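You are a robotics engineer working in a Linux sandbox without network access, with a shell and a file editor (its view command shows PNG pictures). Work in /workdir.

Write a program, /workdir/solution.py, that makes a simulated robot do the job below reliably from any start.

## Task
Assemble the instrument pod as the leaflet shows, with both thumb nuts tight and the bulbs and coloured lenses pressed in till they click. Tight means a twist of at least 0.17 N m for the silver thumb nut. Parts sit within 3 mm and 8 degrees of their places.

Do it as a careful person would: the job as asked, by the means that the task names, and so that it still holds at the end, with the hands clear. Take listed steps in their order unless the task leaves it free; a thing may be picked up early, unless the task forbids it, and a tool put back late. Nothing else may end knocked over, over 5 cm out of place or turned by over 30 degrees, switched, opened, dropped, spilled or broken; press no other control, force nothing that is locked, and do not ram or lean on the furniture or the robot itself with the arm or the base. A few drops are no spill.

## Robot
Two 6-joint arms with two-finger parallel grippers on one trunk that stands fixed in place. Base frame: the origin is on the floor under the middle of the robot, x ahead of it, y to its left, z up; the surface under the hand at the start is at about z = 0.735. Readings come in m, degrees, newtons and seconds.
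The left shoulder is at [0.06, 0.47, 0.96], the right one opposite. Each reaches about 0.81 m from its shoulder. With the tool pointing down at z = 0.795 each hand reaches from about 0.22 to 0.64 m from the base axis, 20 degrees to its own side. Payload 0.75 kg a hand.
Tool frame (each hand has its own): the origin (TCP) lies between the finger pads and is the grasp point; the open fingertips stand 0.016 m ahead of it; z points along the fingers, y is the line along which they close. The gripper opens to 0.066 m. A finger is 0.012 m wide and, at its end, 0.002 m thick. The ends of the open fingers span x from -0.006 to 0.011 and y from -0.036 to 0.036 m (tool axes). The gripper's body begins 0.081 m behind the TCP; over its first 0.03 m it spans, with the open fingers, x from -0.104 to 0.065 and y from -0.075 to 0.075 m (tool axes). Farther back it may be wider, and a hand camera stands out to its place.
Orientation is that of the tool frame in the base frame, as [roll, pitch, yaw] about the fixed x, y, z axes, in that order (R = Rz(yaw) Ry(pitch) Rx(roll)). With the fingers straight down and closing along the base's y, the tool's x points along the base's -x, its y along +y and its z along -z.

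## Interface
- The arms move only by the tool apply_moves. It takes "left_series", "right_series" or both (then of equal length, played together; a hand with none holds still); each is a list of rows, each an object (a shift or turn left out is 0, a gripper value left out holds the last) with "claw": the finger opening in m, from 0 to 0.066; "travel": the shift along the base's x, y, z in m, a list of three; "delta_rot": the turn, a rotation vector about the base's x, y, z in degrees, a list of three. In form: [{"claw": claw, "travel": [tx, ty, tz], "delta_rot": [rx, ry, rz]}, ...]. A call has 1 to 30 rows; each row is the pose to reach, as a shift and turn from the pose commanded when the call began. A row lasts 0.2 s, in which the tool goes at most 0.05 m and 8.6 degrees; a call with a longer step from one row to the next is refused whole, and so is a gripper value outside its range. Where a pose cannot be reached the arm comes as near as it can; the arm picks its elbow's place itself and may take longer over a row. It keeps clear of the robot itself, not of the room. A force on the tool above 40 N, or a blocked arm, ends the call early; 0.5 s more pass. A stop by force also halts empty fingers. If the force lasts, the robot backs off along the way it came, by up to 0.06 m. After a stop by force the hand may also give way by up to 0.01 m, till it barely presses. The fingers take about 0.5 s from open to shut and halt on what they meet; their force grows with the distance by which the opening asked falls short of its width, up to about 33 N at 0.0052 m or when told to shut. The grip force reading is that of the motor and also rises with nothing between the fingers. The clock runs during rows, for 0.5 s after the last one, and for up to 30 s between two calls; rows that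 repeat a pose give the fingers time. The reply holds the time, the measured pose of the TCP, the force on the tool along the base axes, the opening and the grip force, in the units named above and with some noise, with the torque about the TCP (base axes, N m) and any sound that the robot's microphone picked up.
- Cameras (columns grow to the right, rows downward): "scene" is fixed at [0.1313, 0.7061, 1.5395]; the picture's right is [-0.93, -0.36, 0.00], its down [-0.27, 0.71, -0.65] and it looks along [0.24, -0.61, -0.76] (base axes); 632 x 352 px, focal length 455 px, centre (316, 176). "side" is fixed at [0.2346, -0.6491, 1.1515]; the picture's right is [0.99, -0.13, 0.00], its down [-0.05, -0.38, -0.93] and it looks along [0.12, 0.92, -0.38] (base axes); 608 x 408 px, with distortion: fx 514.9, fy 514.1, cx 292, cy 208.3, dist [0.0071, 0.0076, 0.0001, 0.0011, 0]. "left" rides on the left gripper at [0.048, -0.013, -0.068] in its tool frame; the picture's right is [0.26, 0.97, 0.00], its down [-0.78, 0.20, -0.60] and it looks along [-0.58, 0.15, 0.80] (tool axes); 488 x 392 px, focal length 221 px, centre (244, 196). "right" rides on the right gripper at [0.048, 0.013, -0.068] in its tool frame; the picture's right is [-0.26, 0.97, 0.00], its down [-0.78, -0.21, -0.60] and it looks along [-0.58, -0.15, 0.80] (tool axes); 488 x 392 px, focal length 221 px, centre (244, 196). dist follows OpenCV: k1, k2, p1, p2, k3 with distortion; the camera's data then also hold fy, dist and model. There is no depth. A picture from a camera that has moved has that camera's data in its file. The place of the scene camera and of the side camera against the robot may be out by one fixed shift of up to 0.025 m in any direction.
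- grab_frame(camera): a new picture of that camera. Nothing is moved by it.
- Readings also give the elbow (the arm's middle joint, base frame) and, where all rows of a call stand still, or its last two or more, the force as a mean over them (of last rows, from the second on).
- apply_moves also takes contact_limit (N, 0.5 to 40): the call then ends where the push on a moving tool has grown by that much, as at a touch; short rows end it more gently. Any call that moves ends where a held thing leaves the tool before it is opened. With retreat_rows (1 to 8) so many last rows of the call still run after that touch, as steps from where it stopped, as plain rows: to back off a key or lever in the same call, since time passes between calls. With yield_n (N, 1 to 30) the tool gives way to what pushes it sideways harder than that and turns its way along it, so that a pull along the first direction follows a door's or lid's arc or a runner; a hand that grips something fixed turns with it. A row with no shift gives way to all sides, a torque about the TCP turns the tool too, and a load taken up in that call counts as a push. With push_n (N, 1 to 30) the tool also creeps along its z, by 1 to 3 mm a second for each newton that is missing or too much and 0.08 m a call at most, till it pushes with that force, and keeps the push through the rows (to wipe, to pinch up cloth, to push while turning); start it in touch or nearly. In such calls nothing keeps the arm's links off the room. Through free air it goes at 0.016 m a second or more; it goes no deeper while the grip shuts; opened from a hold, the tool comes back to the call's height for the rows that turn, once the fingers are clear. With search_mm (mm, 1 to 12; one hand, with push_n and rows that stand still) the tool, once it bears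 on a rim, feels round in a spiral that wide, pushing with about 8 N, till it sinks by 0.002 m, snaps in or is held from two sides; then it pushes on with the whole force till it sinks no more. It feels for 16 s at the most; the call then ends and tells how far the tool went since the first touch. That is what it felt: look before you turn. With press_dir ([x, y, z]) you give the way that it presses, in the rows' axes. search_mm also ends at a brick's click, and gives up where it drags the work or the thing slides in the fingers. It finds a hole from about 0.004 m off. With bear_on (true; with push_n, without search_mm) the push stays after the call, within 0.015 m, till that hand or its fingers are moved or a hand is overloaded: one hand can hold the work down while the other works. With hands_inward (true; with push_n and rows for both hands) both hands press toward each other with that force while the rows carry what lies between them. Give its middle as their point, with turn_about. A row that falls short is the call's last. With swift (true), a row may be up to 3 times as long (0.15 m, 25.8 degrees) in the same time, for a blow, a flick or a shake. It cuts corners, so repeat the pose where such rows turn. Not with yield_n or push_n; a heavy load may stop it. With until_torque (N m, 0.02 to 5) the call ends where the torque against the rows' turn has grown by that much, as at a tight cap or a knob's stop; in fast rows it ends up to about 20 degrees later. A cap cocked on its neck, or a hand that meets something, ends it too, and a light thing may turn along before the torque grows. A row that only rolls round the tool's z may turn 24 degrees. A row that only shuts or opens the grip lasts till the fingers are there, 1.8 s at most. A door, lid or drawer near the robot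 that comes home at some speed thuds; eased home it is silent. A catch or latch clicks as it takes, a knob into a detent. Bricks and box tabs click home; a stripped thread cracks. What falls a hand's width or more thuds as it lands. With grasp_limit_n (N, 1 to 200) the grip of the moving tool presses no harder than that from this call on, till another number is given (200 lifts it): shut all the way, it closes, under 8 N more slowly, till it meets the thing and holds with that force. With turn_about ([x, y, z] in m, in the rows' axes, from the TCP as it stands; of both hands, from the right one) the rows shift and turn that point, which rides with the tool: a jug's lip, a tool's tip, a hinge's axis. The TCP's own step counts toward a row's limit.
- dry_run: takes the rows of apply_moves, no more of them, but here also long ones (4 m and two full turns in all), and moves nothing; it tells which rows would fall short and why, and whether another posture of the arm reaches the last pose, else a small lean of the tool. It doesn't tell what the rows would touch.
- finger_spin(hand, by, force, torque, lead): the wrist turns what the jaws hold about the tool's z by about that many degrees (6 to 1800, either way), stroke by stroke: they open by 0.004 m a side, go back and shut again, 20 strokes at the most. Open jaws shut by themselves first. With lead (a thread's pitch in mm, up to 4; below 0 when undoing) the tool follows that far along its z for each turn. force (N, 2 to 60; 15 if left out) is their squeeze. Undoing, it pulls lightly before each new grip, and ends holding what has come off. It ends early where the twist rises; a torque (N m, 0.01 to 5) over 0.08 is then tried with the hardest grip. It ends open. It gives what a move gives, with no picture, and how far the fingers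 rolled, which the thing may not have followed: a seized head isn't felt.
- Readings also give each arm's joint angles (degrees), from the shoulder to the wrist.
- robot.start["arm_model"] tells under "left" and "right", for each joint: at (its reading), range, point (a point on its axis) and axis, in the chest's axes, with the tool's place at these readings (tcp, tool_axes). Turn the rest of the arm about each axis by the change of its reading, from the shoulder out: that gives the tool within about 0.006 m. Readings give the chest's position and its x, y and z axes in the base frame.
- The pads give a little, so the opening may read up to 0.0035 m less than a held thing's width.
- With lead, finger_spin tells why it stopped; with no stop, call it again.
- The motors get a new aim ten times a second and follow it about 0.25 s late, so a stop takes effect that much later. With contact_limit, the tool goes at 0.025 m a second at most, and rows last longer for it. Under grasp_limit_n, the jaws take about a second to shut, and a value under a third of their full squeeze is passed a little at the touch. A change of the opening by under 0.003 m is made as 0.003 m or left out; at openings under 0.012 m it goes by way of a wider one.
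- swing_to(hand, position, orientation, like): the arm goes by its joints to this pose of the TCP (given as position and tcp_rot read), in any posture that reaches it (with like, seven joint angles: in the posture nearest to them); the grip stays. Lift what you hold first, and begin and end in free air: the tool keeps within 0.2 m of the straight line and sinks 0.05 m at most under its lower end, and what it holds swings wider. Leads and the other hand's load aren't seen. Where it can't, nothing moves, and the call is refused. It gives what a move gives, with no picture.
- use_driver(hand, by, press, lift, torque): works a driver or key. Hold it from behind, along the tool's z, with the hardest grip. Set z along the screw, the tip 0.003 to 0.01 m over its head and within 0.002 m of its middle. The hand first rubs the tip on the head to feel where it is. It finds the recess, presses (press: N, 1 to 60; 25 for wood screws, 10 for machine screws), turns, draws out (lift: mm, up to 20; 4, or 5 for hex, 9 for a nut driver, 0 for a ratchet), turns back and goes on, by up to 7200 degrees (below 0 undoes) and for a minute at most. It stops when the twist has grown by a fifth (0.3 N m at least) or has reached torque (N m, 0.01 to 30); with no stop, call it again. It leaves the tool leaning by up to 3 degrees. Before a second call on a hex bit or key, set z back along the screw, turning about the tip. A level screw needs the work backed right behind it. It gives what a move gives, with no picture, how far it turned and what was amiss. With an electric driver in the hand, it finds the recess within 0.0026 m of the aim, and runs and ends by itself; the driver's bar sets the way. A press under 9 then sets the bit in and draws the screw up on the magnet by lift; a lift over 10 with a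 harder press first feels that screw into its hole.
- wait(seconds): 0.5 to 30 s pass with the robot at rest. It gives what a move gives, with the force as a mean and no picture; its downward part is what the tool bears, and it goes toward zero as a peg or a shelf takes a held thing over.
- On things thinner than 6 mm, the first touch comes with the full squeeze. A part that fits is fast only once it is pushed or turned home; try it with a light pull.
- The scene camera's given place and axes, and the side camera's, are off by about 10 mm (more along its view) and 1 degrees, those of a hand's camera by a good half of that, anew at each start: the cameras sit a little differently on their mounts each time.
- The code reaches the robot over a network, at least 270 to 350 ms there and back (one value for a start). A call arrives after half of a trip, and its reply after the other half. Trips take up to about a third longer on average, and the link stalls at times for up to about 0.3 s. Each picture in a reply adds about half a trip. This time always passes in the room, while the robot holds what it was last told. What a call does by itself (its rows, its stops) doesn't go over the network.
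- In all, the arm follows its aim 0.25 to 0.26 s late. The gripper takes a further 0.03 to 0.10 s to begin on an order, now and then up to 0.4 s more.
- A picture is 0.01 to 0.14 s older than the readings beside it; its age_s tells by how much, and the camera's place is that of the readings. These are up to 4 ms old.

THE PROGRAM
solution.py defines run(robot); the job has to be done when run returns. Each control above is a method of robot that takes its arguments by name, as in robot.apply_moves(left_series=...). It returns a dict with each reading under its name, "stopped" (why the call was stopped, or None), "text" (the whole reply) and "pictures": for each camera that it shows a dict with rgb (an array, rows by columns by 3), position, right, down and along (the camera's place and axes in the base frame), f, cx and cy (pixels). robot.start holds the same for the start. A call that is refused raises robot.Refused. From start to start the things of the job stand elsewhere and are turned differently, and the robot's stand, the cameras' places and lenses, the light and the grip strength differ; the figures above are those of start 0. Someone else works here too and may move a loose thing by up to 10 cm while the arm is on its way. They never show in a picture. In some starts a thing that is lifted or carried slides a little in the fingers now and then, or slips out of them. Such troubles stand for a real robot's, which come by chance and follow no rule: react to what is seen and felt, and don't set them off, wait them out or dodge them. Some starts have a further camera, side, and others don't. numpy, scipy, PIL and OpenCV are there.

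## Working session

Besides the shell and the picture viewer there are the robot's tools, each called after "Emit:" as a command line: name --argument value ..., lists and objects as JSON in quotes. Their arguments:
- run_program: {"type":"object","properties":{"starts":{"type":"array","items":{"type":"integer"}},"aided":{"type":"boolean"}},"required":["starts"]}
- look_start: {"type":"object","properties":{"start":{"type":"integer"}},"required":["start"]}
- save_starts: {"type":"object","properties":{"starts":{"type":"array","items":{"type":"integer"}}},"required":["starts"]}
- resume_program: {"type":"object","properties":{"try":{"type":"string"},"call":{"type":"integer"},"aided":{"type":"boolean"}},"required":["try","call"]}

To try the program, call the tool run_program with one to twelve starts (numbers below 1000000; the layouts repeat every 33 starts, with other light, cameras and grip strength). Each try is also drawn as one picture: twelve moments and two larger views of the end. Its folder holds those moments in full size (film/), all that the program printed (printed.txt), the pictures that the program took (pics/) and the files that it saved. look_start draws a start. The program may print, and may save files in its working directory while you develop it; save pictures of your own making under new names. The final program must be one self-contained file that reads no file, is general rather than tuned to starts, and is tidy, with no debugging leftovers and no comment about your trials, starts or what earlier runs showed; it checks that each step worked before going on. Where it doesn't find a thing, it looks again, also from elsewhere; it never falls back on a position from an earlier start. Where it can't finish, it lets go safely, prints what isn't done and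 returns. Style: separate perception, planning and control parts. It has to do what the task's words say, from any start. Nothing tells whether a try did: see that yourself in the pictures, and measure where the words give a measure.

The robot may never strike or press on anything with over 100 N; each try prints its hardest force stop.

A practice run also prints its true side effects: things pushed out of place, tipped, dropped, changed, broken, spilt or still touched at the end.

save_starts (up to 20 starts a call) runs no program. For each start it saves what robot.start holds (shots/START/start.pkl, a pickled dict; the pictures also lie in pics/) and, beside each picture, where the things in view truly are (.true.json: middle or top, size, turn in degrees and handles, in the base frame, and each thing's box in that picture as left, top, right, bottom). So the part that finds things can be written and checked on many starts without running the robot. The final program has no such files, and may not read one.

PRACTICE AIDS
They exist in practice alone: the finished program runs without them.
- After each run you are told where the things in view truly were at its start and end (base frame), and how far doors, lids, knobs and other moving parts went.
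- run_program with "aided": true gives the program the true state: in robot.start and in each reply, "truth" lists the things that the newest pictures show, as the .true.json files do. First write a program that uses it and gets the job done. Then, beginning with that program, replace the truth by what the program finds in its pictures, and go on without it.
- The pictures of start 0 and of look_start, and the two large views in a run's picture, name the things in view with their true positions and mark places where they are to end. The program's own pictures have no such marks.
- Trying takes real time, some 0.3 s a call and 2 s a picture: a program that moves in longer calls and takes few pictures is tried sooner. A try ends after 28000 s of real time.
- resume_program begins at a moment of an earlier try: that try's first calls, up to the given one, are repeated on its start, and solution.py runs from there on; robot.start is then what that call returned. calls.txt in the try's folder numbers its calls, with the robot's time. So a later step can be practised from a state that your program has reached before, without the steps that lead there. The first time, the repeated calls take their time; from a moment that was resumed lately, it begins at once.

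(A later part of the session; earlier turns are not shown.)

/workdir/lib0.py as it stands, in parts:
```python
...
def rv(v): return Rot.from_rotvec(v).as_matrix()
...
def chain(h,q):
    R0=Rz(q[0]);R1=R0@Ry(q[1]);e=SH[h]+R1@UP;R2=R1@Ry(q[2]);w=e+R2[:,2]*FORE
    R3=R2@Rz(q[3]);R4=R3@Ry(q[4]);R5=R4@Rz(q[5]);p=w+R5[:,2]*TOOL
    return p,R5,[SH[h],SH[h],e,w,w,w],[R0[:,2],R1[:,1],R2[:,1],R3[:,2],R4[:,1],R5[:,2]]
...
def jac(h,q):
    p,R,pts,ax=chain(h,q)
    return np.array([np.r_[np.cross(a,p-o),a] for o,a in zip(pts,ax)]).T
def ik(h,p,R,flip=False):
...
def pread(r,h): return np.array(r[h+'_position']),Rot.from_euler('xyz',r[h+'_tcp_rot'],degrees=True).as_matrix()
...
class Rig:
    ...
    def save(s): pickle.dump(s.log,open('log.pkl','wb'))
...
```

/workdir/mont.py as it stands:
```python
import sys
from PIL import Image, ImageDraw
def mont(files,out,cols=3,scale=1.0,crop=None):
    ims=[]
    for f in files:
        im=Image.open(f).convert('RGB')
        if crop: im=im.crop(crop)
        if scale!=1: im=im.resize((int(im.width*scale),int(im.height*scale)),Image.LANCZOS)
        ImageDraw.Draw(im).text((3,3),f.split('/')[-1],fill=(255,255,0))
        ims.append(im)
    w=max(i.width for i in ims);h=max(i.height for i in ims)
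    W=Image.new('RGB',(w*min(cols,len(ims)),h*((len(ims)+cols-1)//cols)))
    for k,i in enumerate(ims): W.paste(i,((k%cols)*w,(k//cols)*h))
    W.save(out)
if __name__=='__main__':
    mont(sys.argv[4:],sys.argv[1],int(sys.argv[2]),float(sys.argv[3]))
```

```bash
cd /workdir; ls -l --time-style=full-iso runs/004*/log.pkl runs/004*/solution.py | cut -c25-; cat > an1.py <<'E'
from lib0 import *
import sys
def grav(h,q):
    p,R,pts,ax=chain(h,q)
    # features: torque of unit masses at elbow, wrist, and tool
    return p,R,pts,ax
L=pickle.load(open('runs/004_start4/log.pkl','rb'))
k=0
for e in L:
    if e['kind']!='move' or e['h']!='left':continue
    h=e['h'];qc=ik(h,*e['cmd']);qm=ik(h,*pread(e['r'],h))
    r=e['r'];tau=jac(h,qm).T@np.r_[r[h+'_ft_force'],r[h+'_ft_torque']]
    k+=1
    if k<62: print(len(e['poses']),np.round(np.degrees(qm),2),np.round(np.degrees(qm-qc),2),np.round(tau,2),np.round((pread(r,h)[0]-e['cmd'][0])*1000,1))
E
python3 an1.py
```

```text
 46478202 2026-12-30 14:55:13.870906467 +0000 runs/004_start1/log.pkl
     1819 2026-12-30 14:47:50.013143569 +0000 runs/004_start1/solution.py
 46324531 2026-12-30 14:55:04.110906111 +0000 runs/004_start13/log.pkl
     1819 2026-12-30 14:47:51.013912049 +0000 runs/004_start13/solution.py
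 46325408 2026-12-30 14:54:46.170905455 +0000 runs/004_start4/log.pkl
     1819 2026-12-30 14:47:49.613349023 +0000 runs/004_start4/solution.py
5 [-30.38 -14.01 116.07  -0.09  77.89 -30.66] [-0.12  0.   -0.61 -0.09  0.55 -0.4 ] [-0.04 -0.25 -1.74 -0.1  -0.88 -0.08] [ 0.3 -1.2  3.1]
11 [-53.79  39.28  58.9   -0.86  82.35  -5.37] [ 0.35 -0.69  1.76 -0.86 -0.54  0.11] [ 0.09  0.98  2.7  -0.06  1.94 -0.12] [-2.7  4.1 -2.6]
5 [-50.43  39.26  63.6   -1.25  78.7   21.42] [ 0.18  1.08  0.1  -1.25  0.37  0.36] [-0.21 -0.59 -2.45 -0.06 -1.81 -0.02] [ -3.9   0.6 -10.3]
13 [-56.08  49.16  50.02   0.52  81.06 -70.16] [ 0.08 -1.13  2.83  0.52 -1.46  0.18] [-0.01  1.71  3.25  0.06  2.34  0.07] [-0.7  5.6 -3.6]
1 [-56.1   49.58  49.21   0.52  81.46 -70.18] [-0.03 -0.89  2.36  0.52 -1.23  0.08] [0.04 1.54 3.17 0.06 2.36 0.04] [-1.1  4.3 -3.5]
1 [-56.1   49.6   49.15   0.52  81.5  -70.18] [-0.11 -1.05  2.64  0.52 -1.35 -0.01] [-0.04  1.7   3.19  0.06  2.31  0.04] [-2.1  4.2 -3.4]
1 [-56.11  49.9   48.64   0.52  81.71 -70.19] [-0.2  -0.93  2.47  0.52 -1.3  -0.1 ] [-0.49  2.28  3.52 -0.14  2.35  0.02] [-2.6  3.4 -3.7]
1 [-56.1   49.87  48.67   0.52  81.7  -70.18] [-0.28 -1.14  2.86  0.52 -1.48 -0.17] [-0.48  1.36  3.02 -0.13  2.33  0.01] [-3.6  3.5 -3.6]
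1 [-56.09  50.21  48.11   0.52  81.92 -70.26] [-0.35 -0.98  2.65  0.52 -1.43 -0.34] [-0.25  1.35  2.93 -0.06  2.27 -0.05] [-3.9  2.7 -4.1]
1 [-56.09  50.21  48.     0.52  82.03 -70.27] [-0.44 -1.17  2.89  0.52 -1.48 -0.43] [-0.15  1.22  3.07 -0.03  2.49 -0.03] [-4.9  2.6 -3.5]
1 [-55.97  50.52  47.41   0.52  82.31 -70.24] [-0.47 -1.24  3.04  0.52 -1.56 -0.56] [-0.11  1.15  2.98 -0.05  2.46 -0.08] [-5.3  2.5 -3.5]
1 [-55.75  51.02  46.5    0.52  82.72 -70.02] [-0.43 -1.13  2.87  0.52 -1.5  -0.51] [-0.35  1.31  3.03 -0.11  2.45 -0.09] [-4.7  2.4 -3.7]
1 [-55.74  51.12  46.28   0.52  82.84 -70.01] [-0.25 -0.64  1.91  0.52 -1.03 -0.33] [-0.3   0.43  0.4  -0.1   0.23 -0.02] [-2.4  2.2 -3.6]
1 [-55.74  51.2   46.58   0.55  82.54 -70.01] [-0.08 -0.17  1.48  0.55 -0.97 -0.17] [ 0.26 -1.28 -2.15  0.17 -1.53  0.02] [-0.5  2.6 -6. ]
1 [-55.74  51.29  46.95   0.56  82.41 -70.02] [ 0.08  0.28  1.13  0.56 -0.77 -0.02] [-0.44 -0.91 -2.3  -0.19 -1.88  0.1 ] [ 0.8  3.6 -8.7]
1 [-55.85  51.23  47.73   0.57  82.   -70.14] [ 0.14  0.59  1.22  0.57 -0.85  0.03] [ 0.16 -0.52 -2.56  0.02 -2.35  0.07] [  0.9   4.5 -12.2]
1 [-56.06  51.08  48.64   0.57  81.57 -70.36] [ 0.09  0.79  1.45  0.57 -0.95 -0.02] [ 0.3  -1.42 -3.6   0.11 -2.9   0.06] [  0.    5.1 -15.3]
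1 [-56.2   50.82  49.03   0.57  81.44 -70.49] [ 0.13  0.89  1.17  0.57 -0.77  0.02] [-0.2  -0.85 -2.99 -0.05 -2.58  0.07] [  0.5   5.  -14.8]
1 [-56.45  50.46  49.67   0.56  81.15 -70.74] [ 0.05  0.87  1.17  0.56 -0.75 -0.06] [ 0.53 -0.56 -3.03  0.2  -2.76  0.07] [ -0.2   4.6 -14.6]
1 [-56.6   50.18  50.15   0.56  80.97 -70.9 ] [ 0.06  0.91  1.01  0.56 -0.64 -0.05] [ 0.46 -0.53 -2.81  0.16 -2.52  0.08] [  0.    4.5 -14.2]
1 [-56.79  49.96  50.65   0.65  80.64 -71.1 ] [ 0.05  1.03  0.9   0.65 -0.66 -0.08] [ 0.52 -0.53 -2.73  0.19 -2.42  0.07] [  0.4   4.3 -14.7]
1 [-56.72  49.85  49.46   0.58  81.44 -71.01] [-0.56 -0.43  2.27  0.58 -1.08 -0.67] [ 0.23  1.81  2.75 -0.02  1.79 -0.09] [-5.8  2.3 -7.5]
1 [-56.7   49.82  49.43   0.65  81.38 -71.  ] [-0.59 -0.21  1.74  0.65 -0.91 -0.71] [-0.28 -0.56 -0.76 -0.19 -0.43 -0.07] [-5.2  1.2 -7. ]
1 [-56.64  49.8   49.55   0.61  81.18 -70.94] [-0.59  0.03  1.38  0.61 -0.88 -0.71] [ 0.   -0.53 -1.91 -0.06 -1.61 -0.04] [-4.7  0.3 -7.5]
1 [-56.53  49.81  49.83   0.55  81.02 -70.82] [-0.54  0.3   1.17  0.55 -0.81 -0.65] [-0.42 -0.9  -2.5  -0.23 -2.03 -0.11] [-4.4  0.3 -9. ]
1 [-56.52  49.91  50.33   0.59  80.83 -70.82] [-0.58  0.64  1.2   0.59 -0.77 -0.7 ] [-0.55 -1.08 -2.91 -0.27 -2.33 -0.12] [ -5.1   0.9 -12.5]
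1 [-56.45  49.78  51.     0.63  80.38 -70.76] [-0.57  0.77  1.39  0.63 -1.   -0.71] [-0.12  0.05 -2.55 -0.15 -2.56 -0.12] [ -5.1   1.3 -14.7]
1 [-56.43  49.74  51.05   0.63  80.37 -70.74] [-0.61  0.98  0.98  0.63 -0.79 -0.74] [-0.25 -0.55 -2.89 -0.13 -2.56 -0.06] [ -5.    0.5 -14.6]
1 [-56.35  49.36  51.8    0.66  80.09 -70.67] [-0.65  1.08  0.81  0.66 -0.64 -0.79] [ 0.22 -1.29 -3.16  0.07 -2.44 -0.06] [ -5.2   0.4 -14.7]
1 [-56.11  48.86  52.86   0.67  79.54 -70.44] [-0.52  1.04  0.98  0.67 -0.77 -0.67] [ 0.13 -0.64 -2.98 -0.04 -2.56 -0.09] [ -4.3   1.3 -15.2]
1 [-56.1   48.57  53.2    0.61  79.62 -70.52] [-0.4   0.28  2.21  0.61 -1.11 -0.63] [-0.14  1.37  1.34 -0.14  0.56 -0.05] [ -5.1   4.3 -14.1]
1 [-56.1   48.62  52.59   0.63  79.94 -70.52] [-0.28 -0.14  2.52  0.63 -1.22 -0.52] [-0.    1.89  1.87 -0.06  0.81 -0.04] [ -4.2   5.1 -11.6]
1 [-56.09  48.48  51.73   0.62  80.31 -70.5 ] [-0.16 -0.78  2.6   0.62 -1.29 -0.39] [ 0.15  1.33  2.88  0.04  2.12 -0.01] [-2.6  4.8 -5.8]
1 [-56.11  48.93  50.55   0.68  80.92 -70.52] [-0.06 -0.84  2.38  0.68 -1.14 -0.29] [-0.07  1.59  3.18 -0.03  2.32  0.03] [-1.3  4.9 -4.1]
1 [-56.1   49.45  49.31   0.65  81.54 -70.49] [ 0.06 -0.83  2.12  0.65 -0.98 -0.15] [0.07 1.4  3.27 0.04 2.58 0.06] [ 0.   5.  -2.8]
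1 [-56.14  49.82  48.68   0.65  81.8  -70.43] [ 0.13 -1.    2.51  0.65 -1.21  0.02] [0.09 1.31 2.9  0.   2.24 0.06] [ 0.3  5.8 -3.2]
1 [-56.24  50.44  47.6    0.68  82.36 -70.53] [ 0.15 -0.92  2.47  0.68 -1.15  0.03] [0.16 0.79 2.79 0.05 2.43 0.08] [ 0.5  6.  -3.7]
1 [-56.41  51.04  46.3    0.68  83.06 -70.69] [ 0.09 -0.89  2.25  0.68 -0.96 -0.02] [0.27 1.04 2.63 0.12 2.2  0.08] [ 0.2  5.4 -2.9]
1 [-56.48  51.39  45.73   0.64  83.19 -70.76] [ 0.12 -1.12  2.8   0.64 -1.37  0.02] [-0.06  1.92  3.42  0.01  2.54  0.08] [ 0.2  5.8 -3.4]
1 [-56.47  51.11  48.64   0.66  81.51 -70.78] [-0.32  0.82  1.45  0.66 -1.01 -0.44] [-0.3  -0.61 -3.11 -0.13 -2.84 -0.02] [ -3.    2.9 -15.6]
1 [-56.48  50.9   48.98   0.66  81.38 -70.79] [-0.32  0.65  1.91  0.66 -1.3  -0.45] [ 0.08 -0.3  -2.   -0.01 -1.94 -0.02] [ -3.4   3.4 -16.3]
1 [-56.49  50.86  49.01   0.7   81.8  -70.8 ] [-0.33  0.65  2.05  0.7  -1.04 -0.46] [-0.16  1.76  1.1  -0.09  0.12  0.02] [ -4.2   4.7 -17. ]
1 [-56.47  50.78  49.08   0.66  81.71 -70.78] [-0.32  0.61  2.24  0.66 -1.28 -0.44] [ 0.18  1.05  0.31  0.02 -0.29 -0.03] [ -4.1   4.6 -17.6]
1 [-56.46  50.84  48.83   0.64  82.13 -70.75] [-0.3   0.71  2.1   0.64 -1.03 -0.41] [ 0.34  1.77  0.97  0.08 -0.   -0.03] [ -4.3   5.  -17.9]
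1 [-56.45  50.88  48.68   0.64  82.24 -70.74] [-0.29  0.79  2.07  0.64 -1.07 -0.4 ] [ 0.12  0.77 -0.45  0.06 -0.88 -0.  ] [ -4.1   4.9 -18.5]
1 [-56.49  50.84  48.72   0.67  82.33 -70.79] [-0.33  0.78  2.24  0.67 -1.14 -0.45] [-0.26  1.54  0.56 -0.12 -0.31 -0.07] [ -4.6   5.1 -19.3]
1 [-56.47  50.72  48.46   0.67  82.71 -70.76] [-0.31  0.74  2.23  0.67 -1.08 -0.42] [-0.12  1.77  1.13 -0.07  0.15 -0.03] [ -4.4   5.2 -18.8]
1 [-56.46  50.78  47.82   0.67  83.29 -70.75] [-0.3   0.87  1.83  0.67 -0.82 -0.41] [ 0.18  1.51  1.25 -0.04  0.42 -0.04] [ -4.    4.7 -18.1]
1 [-56.45  50.72  47.9    0.66  82.95 -70.74] [-0.29  0.74  1.67  0.66 -0.83 -0.4 ] [-0.19  0.52 -1.03 -0.12 -1.35 -0.02] [ -3.4   4.  -15.9]
1 [-56.44  50.74  47.81   0.66  82.71 -70.74] [-0.28  0.69  1.33  0.66 -0.76 -0.4 ] [ 0.34 -0.44 -2.56  0.11 -2.39 -0.02] [ -2.7   3.  -13.7]
1 [-56.45  50.66  47.97   0.69  82.41 -70.75] [-0.29  0.53  1.25  0.69 -0.74 -0.41] [-0.32 -0.55 -1.98 -0.1  -1.72 -0.02] [ -2.4   2.6 -11.7]
1 [-56.42  50.67  48.54   0.65  81.73 -70.72] [-0.26  0.46  1.58  0.65 -1.11 -0.38] [ 0.39 -1.17 -2.84  0.11 -2.28 -0.03] [ -2.3   2.8 -12.8]
1 [-56.42  50.7   48.77   0.66  81.47 -70.73] [-0.26  0.42  1.58  0.66 -1.06 -0.39] [-0.47 -1.14 -2.76 -0.2  -2.17 -0.04] [ -2.4   2.9 -12.3]
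1 [-56.42  50.66  48.85   0.66  81.43 -70.73] [-0.27  0.29  1.44  0.66 -0.79 -0.39] [ 0.23  0.01 -0.79  0.09 -0.79  0.  ] [ -2.5   3.  -10.3]
1 [-56.43  50.63  48.88   0.65  81.11 -70.74] [-0.27  0.17  1.25  0.65 -0.8  -0.4 ] [-0.35 -1.26 -2.01 -0.17 -1.37  0.  ] [-2.   2.1 -8.2]
1 [-56.45  50.67  49.04   0.71  80.78 -70.77] [-0.29  0.12  1.2   0.71 -0.82 -0.43] [-0.01 -1.15 -2.01 -0.02 -1.39 -0.01] [-1.8  1.8 -7.4]
1 [-56.4   50.73  49.51   0.65  80.38 -70.72] [-0.24  0.08  1.46  0.65 -0.92 -0.38] [ 0.23 -1.12 -2.27  0.05 -1.69 -0.02] [-2.   2.6 -8.4]
1 [-56.43  50.64  49.49   0.67  81.44 -70.74] [-0.28  0.36  2.3   0.67 -1.09 -0.4 ] [-0.56  2.21  1.92 -0.21  0.73 -0.03] [ -4.1   5.3 -15.4]
12 [-52.56  50.11  56.25  -0.92  75.34  11.18] [ 0.08  1.19  0.45 -0.92  0.06 -0.01] [-0.42 -0.72 -2.9  -0.31 -2.35 -0.13] [ -5.    2.6 -13.7]
11 [-55.35  48.73  52.28   0.14  80.73 -61.96] [ 0.27  0.64  2.33  0.14 -1.23  0.37] [-0.05  1.8   1.11  0.03  0.1   0.11] [ -1.3   7.5 -18.2]
22 [-46.62  47.87  49.86  -0.61  85.03 105.08] [-0.07  2.32 -2.74 -0.61  3.16  0.02] [-0.07 -0.35 -1.46 -0.08 -1.25 -0.08] [-3.9  0.  -8.1]
```

```bash
cd /workdir; cat > an2.py <<'E'
from lib0 import *
from scipy.optimize import least_squares
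import sys
for run in ['004_start4','004_start1','004_start13']:
  L=pickle.load(open(f'runs/{run}/log.pkl','rb'))
  for h in ('left','right'):
    M=[e for e in L if e['kind']=='move' and e['h']==h]
    Q=np.array([ik(h,*pread(e['r'],h)) for e in M])
    def lever(q):
        p,R,pts,ax=chain(h,q);g=np.array([0,0,-1.])
        f=lambda j,x:np.dot(np.cross(x-pts[j],g),ax[j])
        return [f(1,pts[2]),f(1,pts[3]),f(2,pts[3]),f(4,p),f(3,p)]
    LV=np.array([lever(q) for q in Q])
    def pred(x):
        dp,dR=x[:3]/1000,rv(np.radians(x[3:6]));d=np.radians(np.abs(x[6:12]));out=[]
        q=None
        for k,e in enumerate(M):
            lv=LV[k];s=np.radians([0,x[12]*lv[0]+x[13]*lv[1],x[14]*lv[2],x[16]*lv[4],x[15]*lv[3],0])
            q=Q[k-1].copy() if k else Q[0].copy()
            for p,R in e['poses'][-4:]:
                qc=ik(h,p+dp,R@dR)
                if qc is None: continue
                qc=qc+s
                q=np.clip(q,qc-d,qc+d)
            out.append(q)
        return np.array(out)
    x0=np.r_[np.zeros(6),.3,.8,.8,1,.4,.4,np.zeros(5)]
    S=least_squares(lambda x:np.degrees(pred(x)-Q)[1:].ravel(),x0,loss='soft_l1',f_scale=.1,diff_step=None,max_nfev=25)
    E=np.degrees(pred(S.x)-Q)
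    print(run,h,'off',S.x[:6].round(2),'dead',S.x[6:12].round(2),'sag',S.x[12:].round(2));print('   mad',np.median(abs(E),0),'rms',E.std(0))
    if run=='004_start4' and h=='left': EE=E
print(EE[:62].round(2))
E
time python3 an2.py
```

```text
004_start4 left off [ 0.12 -0.03  7.91  0.91 -0.86 -0.1 ] dead [0.3  0.84 0.57 0.13 0.16 0.34] sag [ 2.59  1.39  1.49 -0.2   3.91]
   mad [0.026 0.059 0.106 0.022 0.084 0.036] rms [0.072 0.137 0.202 0.078 0.144 0.136]
004_start4 right off [ 0.88  0.71  8.41 -1.18 -0.69 -0.12] dead [ 0.23  0.91  0.58 -0.1   0.13  0.35] sag [ 4.93 -0.19  2.7   0.82  2.48]
   mad [0.028 0.055 0.131 0.032 0.091 0.034] rms [0.079 0.168 0.351 0.078 0.232 0.106]
004_start1 left off [ 0.66 -0.62 10.5   1.08 -0.78  0.02] dead [0.33 0.89 0.55 0.13 0.2  0.39] sag [3.48 0.75 2.17 0.5  2.75]
   mad [0.022 0.055 0.143 0.031 0.116 0.032] rms [0.092 0.149 0.27  0.084 0.201 0.138]
004_start1 right off [ 0.34 -0.27  9.14 -0.73 -1.12  0.02] dead [-0.26  0.8   0.44  0.18  0.13  0.4 ] sag [ 4.57  0.98  0.8  -1.14  2.59]
   mad [0.03  0.045 0.121 0.027 0.1   0.05 ] rms [0.086 0.094 0.219 0.07  0.172 0.127]
004_start13 left off [-0.76 -0.16  9.93  1.25 -0.77  0.02] dead [ 0.37  0.89  0.57  0.19 -0.16  0.33] sag [2.14 2.16 0.49 1.73 5.01]
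   mad [0.026 0.055 0.126 0.027 0.114 0.037] rms [0.155 0.144 0.291 0.113 0.216 0.172]
004_start13 right off [-1.45 -0.17 10.54 -1.19 -0.62 -0.02] dead [0.27 0.91 0.66 0.18 0.26 0.4 ] sag [2.47 2.03 0.93 0.01 2.16]
   mad [0.026 0.099 0.232 0.03  0.19  0.034] rms [0.087 0.206 0.483 0.098 0.344 0.124]
[[ 0.09  0.1  -0.04 -0.15  0.01  0.31]
 [ 0.27  0.15 -0.35  0.17  0.12 -0.12]
 [-0.03  0.02 -0.48  0.21  0.29 -0.12]
 [ 0.05  0.23 -0.43 -0.15  0.3  -0.18]
 [ 0.02 -0.01  0.06  0.    0.06 -0.08]
 [ 0.01  0.14 -0.21  0.    0.18  0.01]
 [ 0.    0.02 -0.03  0.    0.12  0.  ]
 [-0.01  0.23 -0.4  -0.    0.28 -0.01]
 [-0.01  0.06 -0.17  0.    0.22  0.08]
 [ 0.01  0.24 -0.4   0.    0.27  0.  ]
 [ 0.01  0.3  -0.51  0.    0.32 -0.03]
 [-0.03  0.18 -0.31 -0.    0.24 -0.14]
 [-0.01 -0.1   0.22  0.   -0.11 -0.01]
 [-0.   -0.08 -0.13 -0.03  0.08  0.01]
 [ 0.   -0.08  0.19 -0.01 -0.11  0.01]
 [-0.01  0.06  0.06 -0.01 -0.01 -0.03]
 [ 0.04  0.01 -0.19 -0.    0.11  0.01]
 [-0.   -0.08  0.05  0.   -0.05 -0.03]
 [ 0.08 -0.05  0.03  0.01 -0.06  0.05]
 [ 0.06 -0.09  0.16  0.   -0.16  0.04]
 [ 0.07 -0.2   0.25 -0.09 -0.11  0.06]
 [ 0.09  0.11  0.13  0.05 -0.07 -0.  ]
 [ 0.13  0.03  0.03 -0.06  0.06  0.04]
 [ 0.12  0.02 -0.13  0.02  0.06  0.03]
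 [ 0.08 -0.01  0.03  0.06 -0.   -0.03]
 [ 0.12 -0.1  -0.01 -0.04 -0.03  0.02]
 [ 0.11  0.05 -0.22 -0.04  0.2   0.02]
 [ 0.14 -0.15  0.18 -0.    0.01  0.06]
 [ 0.18 -0.24  0.31 -0.04 -0.14  0.1 ]
 [ 0.06 -0.21  0.12 -0.05  0.02 -0.02]
 [-0.01  0.29 -0.34  0.02  0.03  0.07]
 [ 0.   -0.06 -0.23 -0.03  0.12  0.  ]
 [-0.01  0.14 -0.27  0.01  0.17 -0.02]
 [ 0.02 -0.05 -0.01 -0.06  0.    0.02]
 [-0.01 -0.06  0.28 -0.01 -0.18 -0.03]
 [-0.    0.09 -0.07 -0.01  0.03 -0.06]
 [-0.02  0.01  0.01 -0.04 -0.05 -0.03]
 [ 0.04 -0.04  0.27 -0.04 -0.26  0.03]
 [ 0.01  0.18 -0.22 -0.    0.12 -0.01]
 [-0.01 -0.02 -0.19 -0.03  0.17  0.02]
 [ 0.01  0.15 -0.34 -0.03  0.15  0.01]
 [ 0.01  0.04 -0.03 -0.06 -0.12  0.01]
 [-0.01  0.08 -0.07 -0.03  0.13 -0.02]
 [-0.02 -0.06  0.25 -0.   -0.12 -0.02]
 [-0.01 -0.04  0.15 -0.   -0.07 -0.01]
 [ 0.04  0.02 -0.05 -0.04 -0.    0.05]
 [-0.02  0.07  0.13 -0.04 -0.06 -0.03]
 [-0.01 -0.07  0.52 -0.04 -0.31 -0.01]
 [-0.01  0.07 -0.09 -0.03  0.01 -0.01]
 [-0.   -0.03  0.09 -0.03 -0.07 -0.  ]
 [ 0.01  0.09 -0.01 -0.05 -0.09  0.01]
 [-0.03 -0.01 -0.33 -0.02  0.27 -0.03]
 [ 0.   -0.03 -0.23 -0.02  0.22  0.01]
 [ 0.    0.04 -0.08 -0.02 -0.06  0.  ]
 [ 0.01  0.03  0.02 -0.02 -0.05  0.01]
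 [ 0.02 -0.04  0.08 -0.08 -0.03  0.03]
 [-0.05 -0.06 -0.17 -0.02  0.06 -0.05]
 [ 0.03  0.08  0.03 -0.03 -0.07  0.03]
 [ 0.01  0.03 -0.06 -0.03  0.    0.24]
 [-0.09  0.14  0.02  0.07  0.05 -0.3 ]
 [-0.01  0.84  0.62  0.01  0.05 -0.18]
 [ 0.17  0.13 -0.02 -0.03 -0.02  0.03]]
real	0m18.340s
user	0m27.018s
sys	0m0.261s
```

```bash
cd /workdir
python3 -c "
import pickle
from PIL import Image
for run in ['004_start4','004_start1','004_start13']:
  L=pickle.load(open(f'runs/{run}/log.pkl','rb'))
  for h in ['left','right']:
    S=[e for e in L if e['kind']=='shot' and e['h']==h]
    for i,e in enumerate(S): Image.fromarray(e['pic']['rgb']).save(f'v/c_{run[9:]}{h[0]}{i:02d}.png')
"
python3 mont.py v/a.png 4 1 v/c_4l01.png v/c_4r01.png v/c_1l01.png v/c_1r01.png v/c_13l01.png v/c_13r01.png v/c_4l15.png v/c_4l17.png v/c_4l19.png v/c_4l21.png v/c_4l23.png v/c_4l25.png
```

```text
(no output)
```

View /workdir/v/a.png

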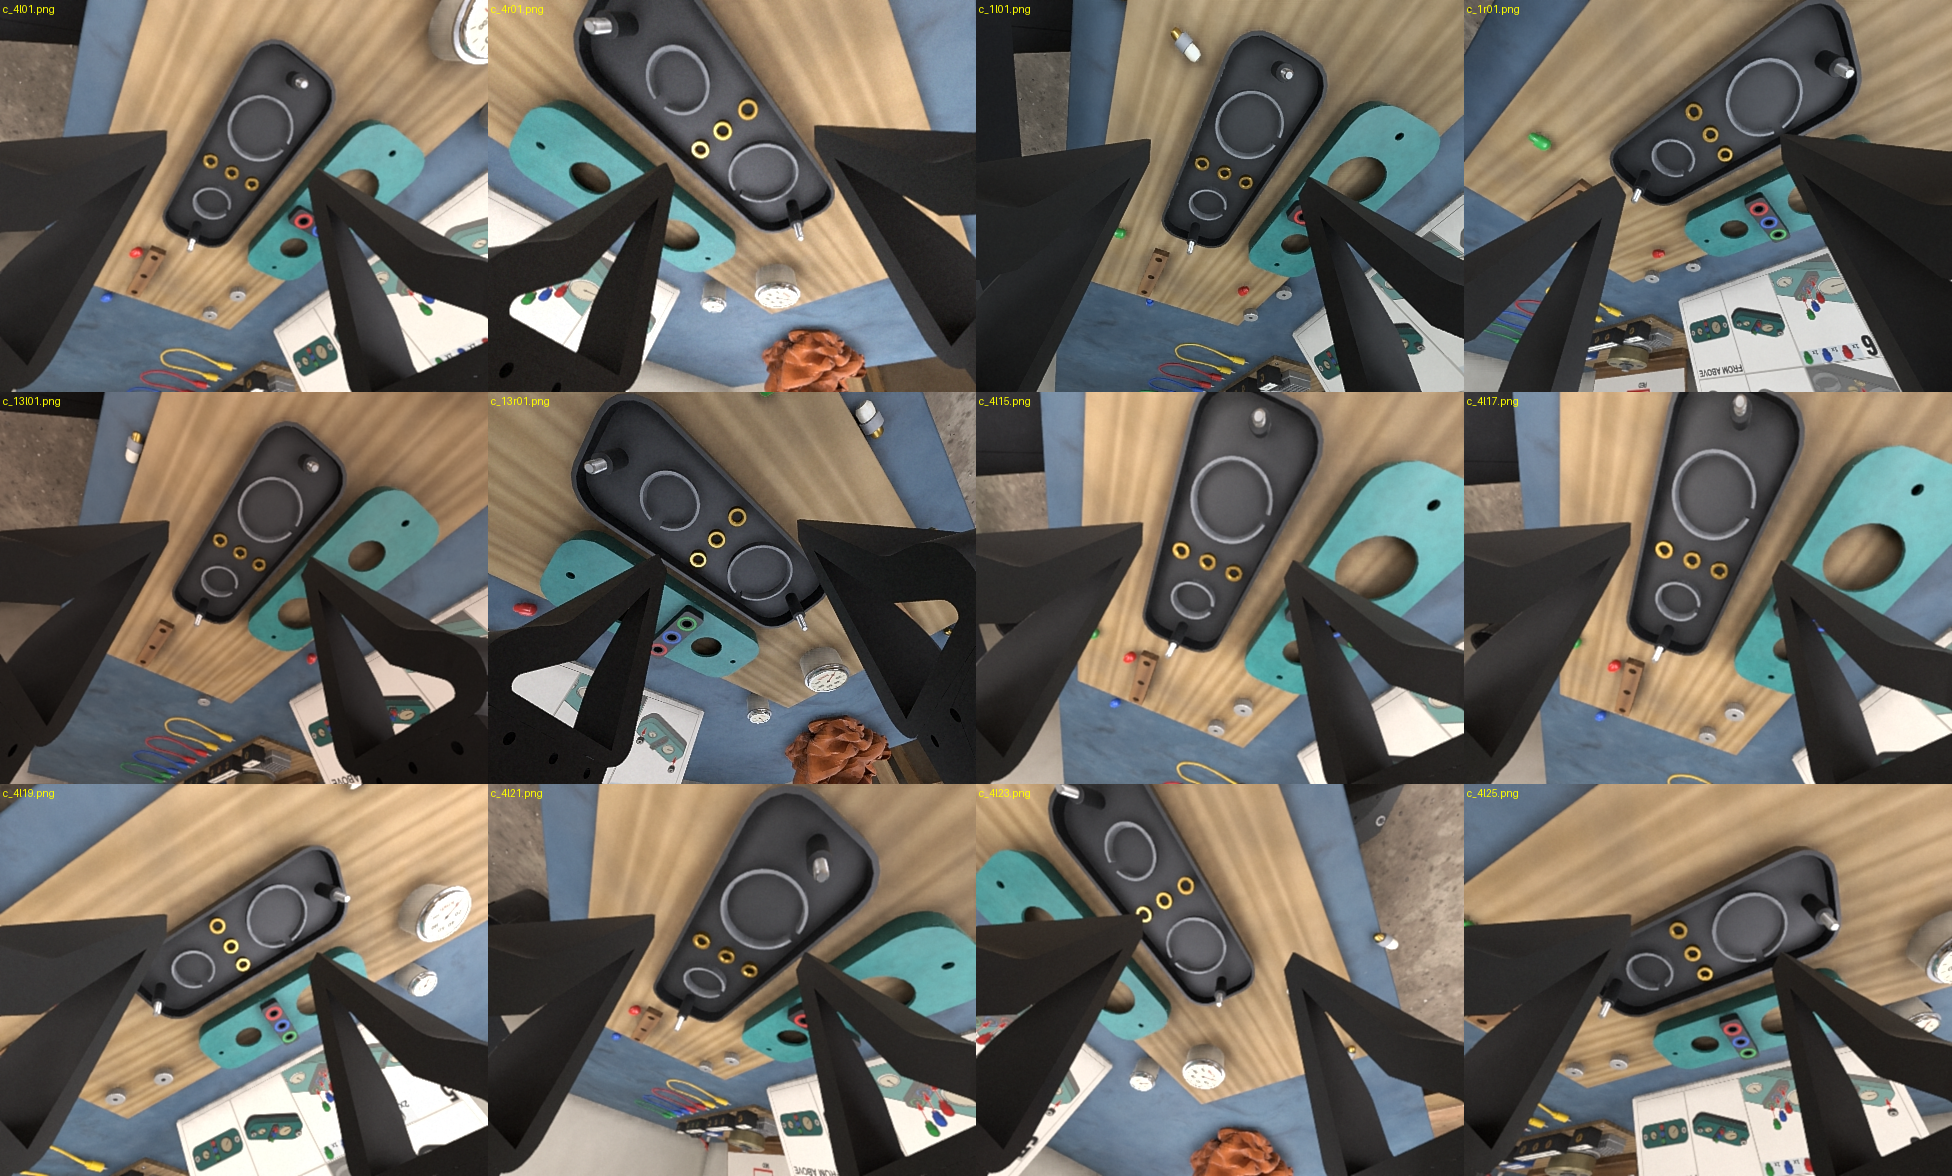

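```bash
cd /workdir; cat > vis0.py <<'E'
from lib0 import *
import cv2
from PIL import Image
class Cam:
    def __init__(s,p,R,f=221.3,cx=244.,cy=196.): s.p=np.array(p,float);s.R=np.array(R,float);s.f=f;s.cx=cx;s.cy=cy
    @staticmethod
    def of(pic):
        R=np.array([pic['right'],pic['down'],pic['along']]).T;U,_,V=np.linalg.svd(R)
        return Cam(pic['position'],U@V,pic['f'],pic['cx'],pic['cy'])
    def proj(s,X):
        c=(np.asarray(X)-s.p)@s.R;return np.stack([s.cx-.5+s.f*c[...,0]/c[...,2],s.cy-.5+s.f*c[...,1]/c[...,2]],-1)
    def ray(s,uv):
        uv=np.asarray(uv,float);return np.stack([(uv[...,0]-s.cx+.5)/s.f,(uv[...,1]-s.cy+.5)/s.f,np.ones(uv.shape[:-1])],-1)@s.R.T
    def onz(s,uv,z):
        d=s.ray(uv);return s.p+d*((z-s.p[2])/d[...,2])[...,None]
    def moved(s,x): return Cam(s.p+x[:3],rv(x[3:6])@s.R,s.f,s.cx,s.cy)
def rect(img,cam,c,z,w,h,res,grid=0.01):
    "top view: columns = -y, rows = -x"
    ys=c[1]-(np.arange(int(w/res))*res-w/2);xs=c[0]-(np.arange(int(h/res))*res-h/2)
    X,Y=np.meshgrid(xs,ys,indexing='ij');uv=cam.proj(np.stack([X,Y,np.full_like(X,z)],-1)).astype(np.float32)
    o=cv2.remap(img,uv[...,0],uv[...,1],cv2.INTER_CUBIC)
    if grid:
        for k in range(-30,31):
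            u=int(round((w/2+k*grid)/res));v=int(round((h/2+k*grid)/res))
            if 0<=u<o.shape[1]: o[::3,u]=(255,0,255) if k%5==0 else (0,160,0)
            if 0<=v<o.shape[0]: o[v,::3]=(255,0,255) if k%5==0 else (0,160,0)
    return o
def shots(run,h=None):
    return [e for e in pickle.load(open(f'/workdir/runs/{run}/log.pkl','rb')) if e['kind']=='shot' and (h is None or e['h']==h)]
E
python3 -c "
from vis0 import *
import json
P='runs/003_start0/pics/'
o=[]
for n,c,z in [('007_left',(0.393,0.125),0.752),('009_left',(0.51,0.122),0.765)]:
    j=json.load(open(P+n+'.json'));im=np.array(Image.open(P+n+'.png').convert('RGB'))
    o.append(rect(im,Cam.of(j),c,z,0.28,0.13,0.0002))
Image.fromarray(np.vstack(o)).save('v/a.png')
"
```

```text
(no output)
```

View /workdir/v/a.png

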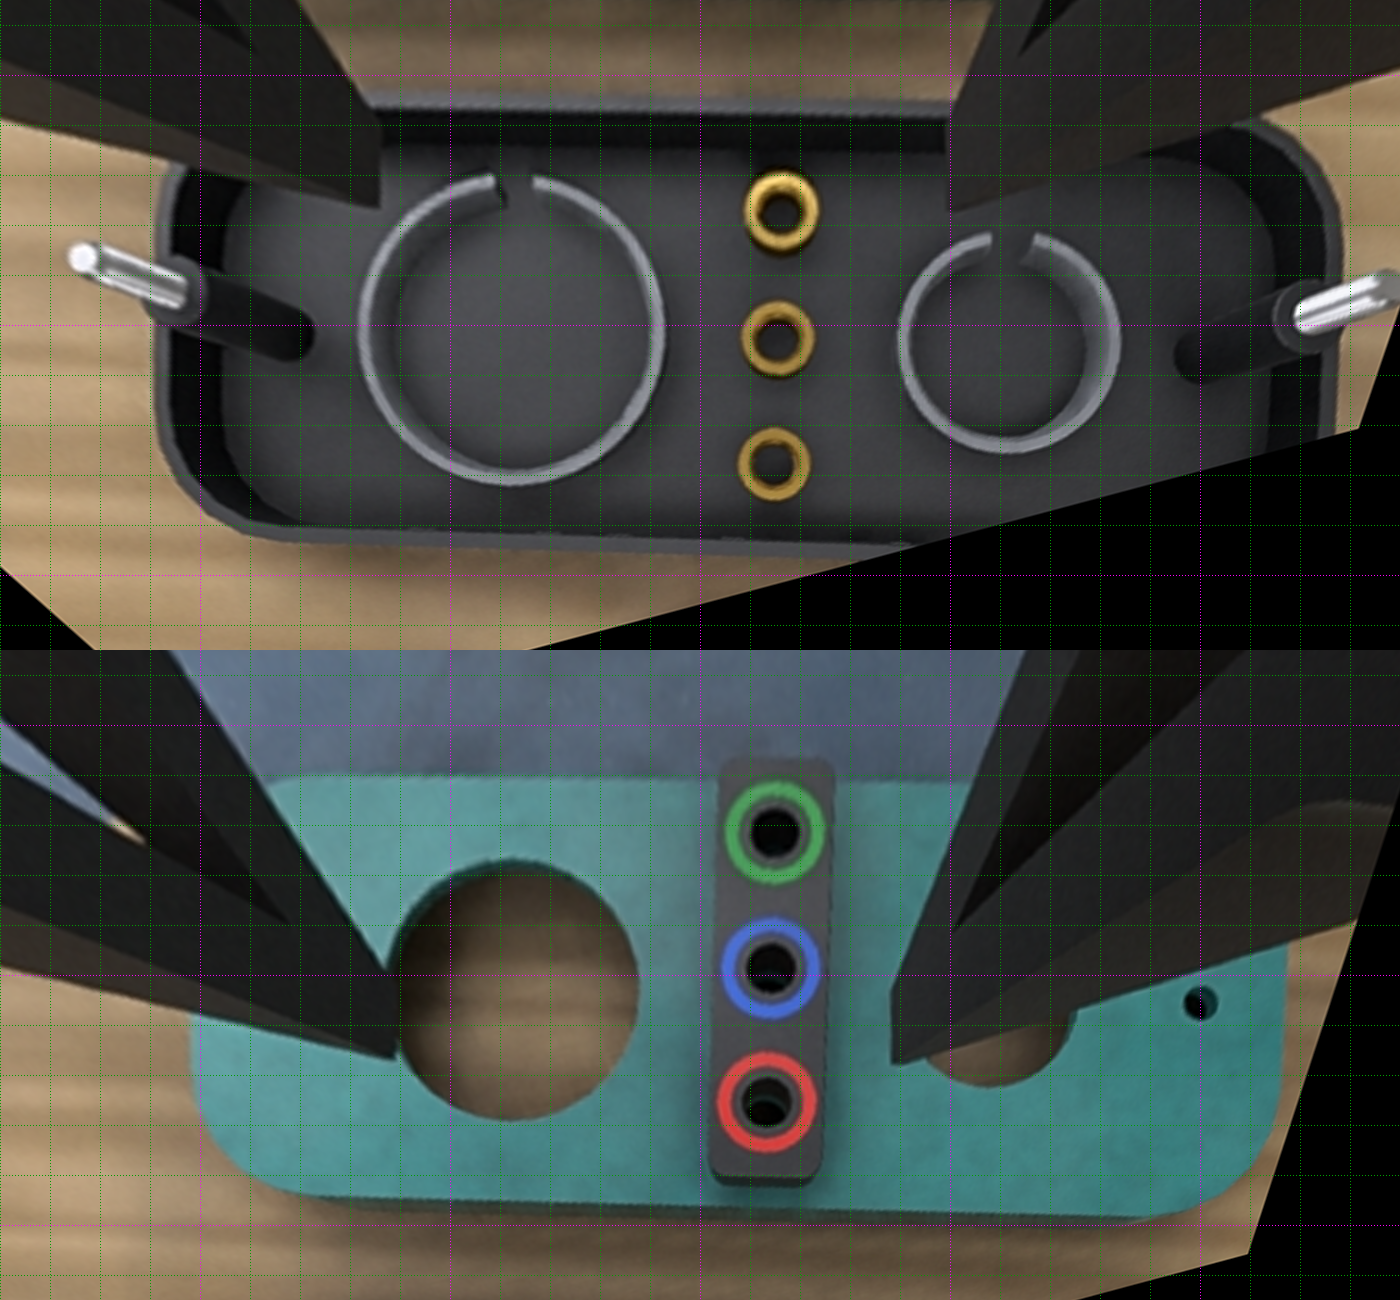

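```bash
cd /workdir; python3 -c "
from PIL import Image
a=Image.open('v/c_13r01.png').crop((80,0,350,250)).resize((945,875),Image.BICUBIC)
b=Image.open('v/c_4l21.png').crop((150,0,420,250)).resize((945,875),Image.BICUBIC)
W=Image.new('RGB',(1890,875));W.paste(a,(0,0));W.paste(b,(945,0));W.save('v/a.png')
"
```

```text
(no output)
```

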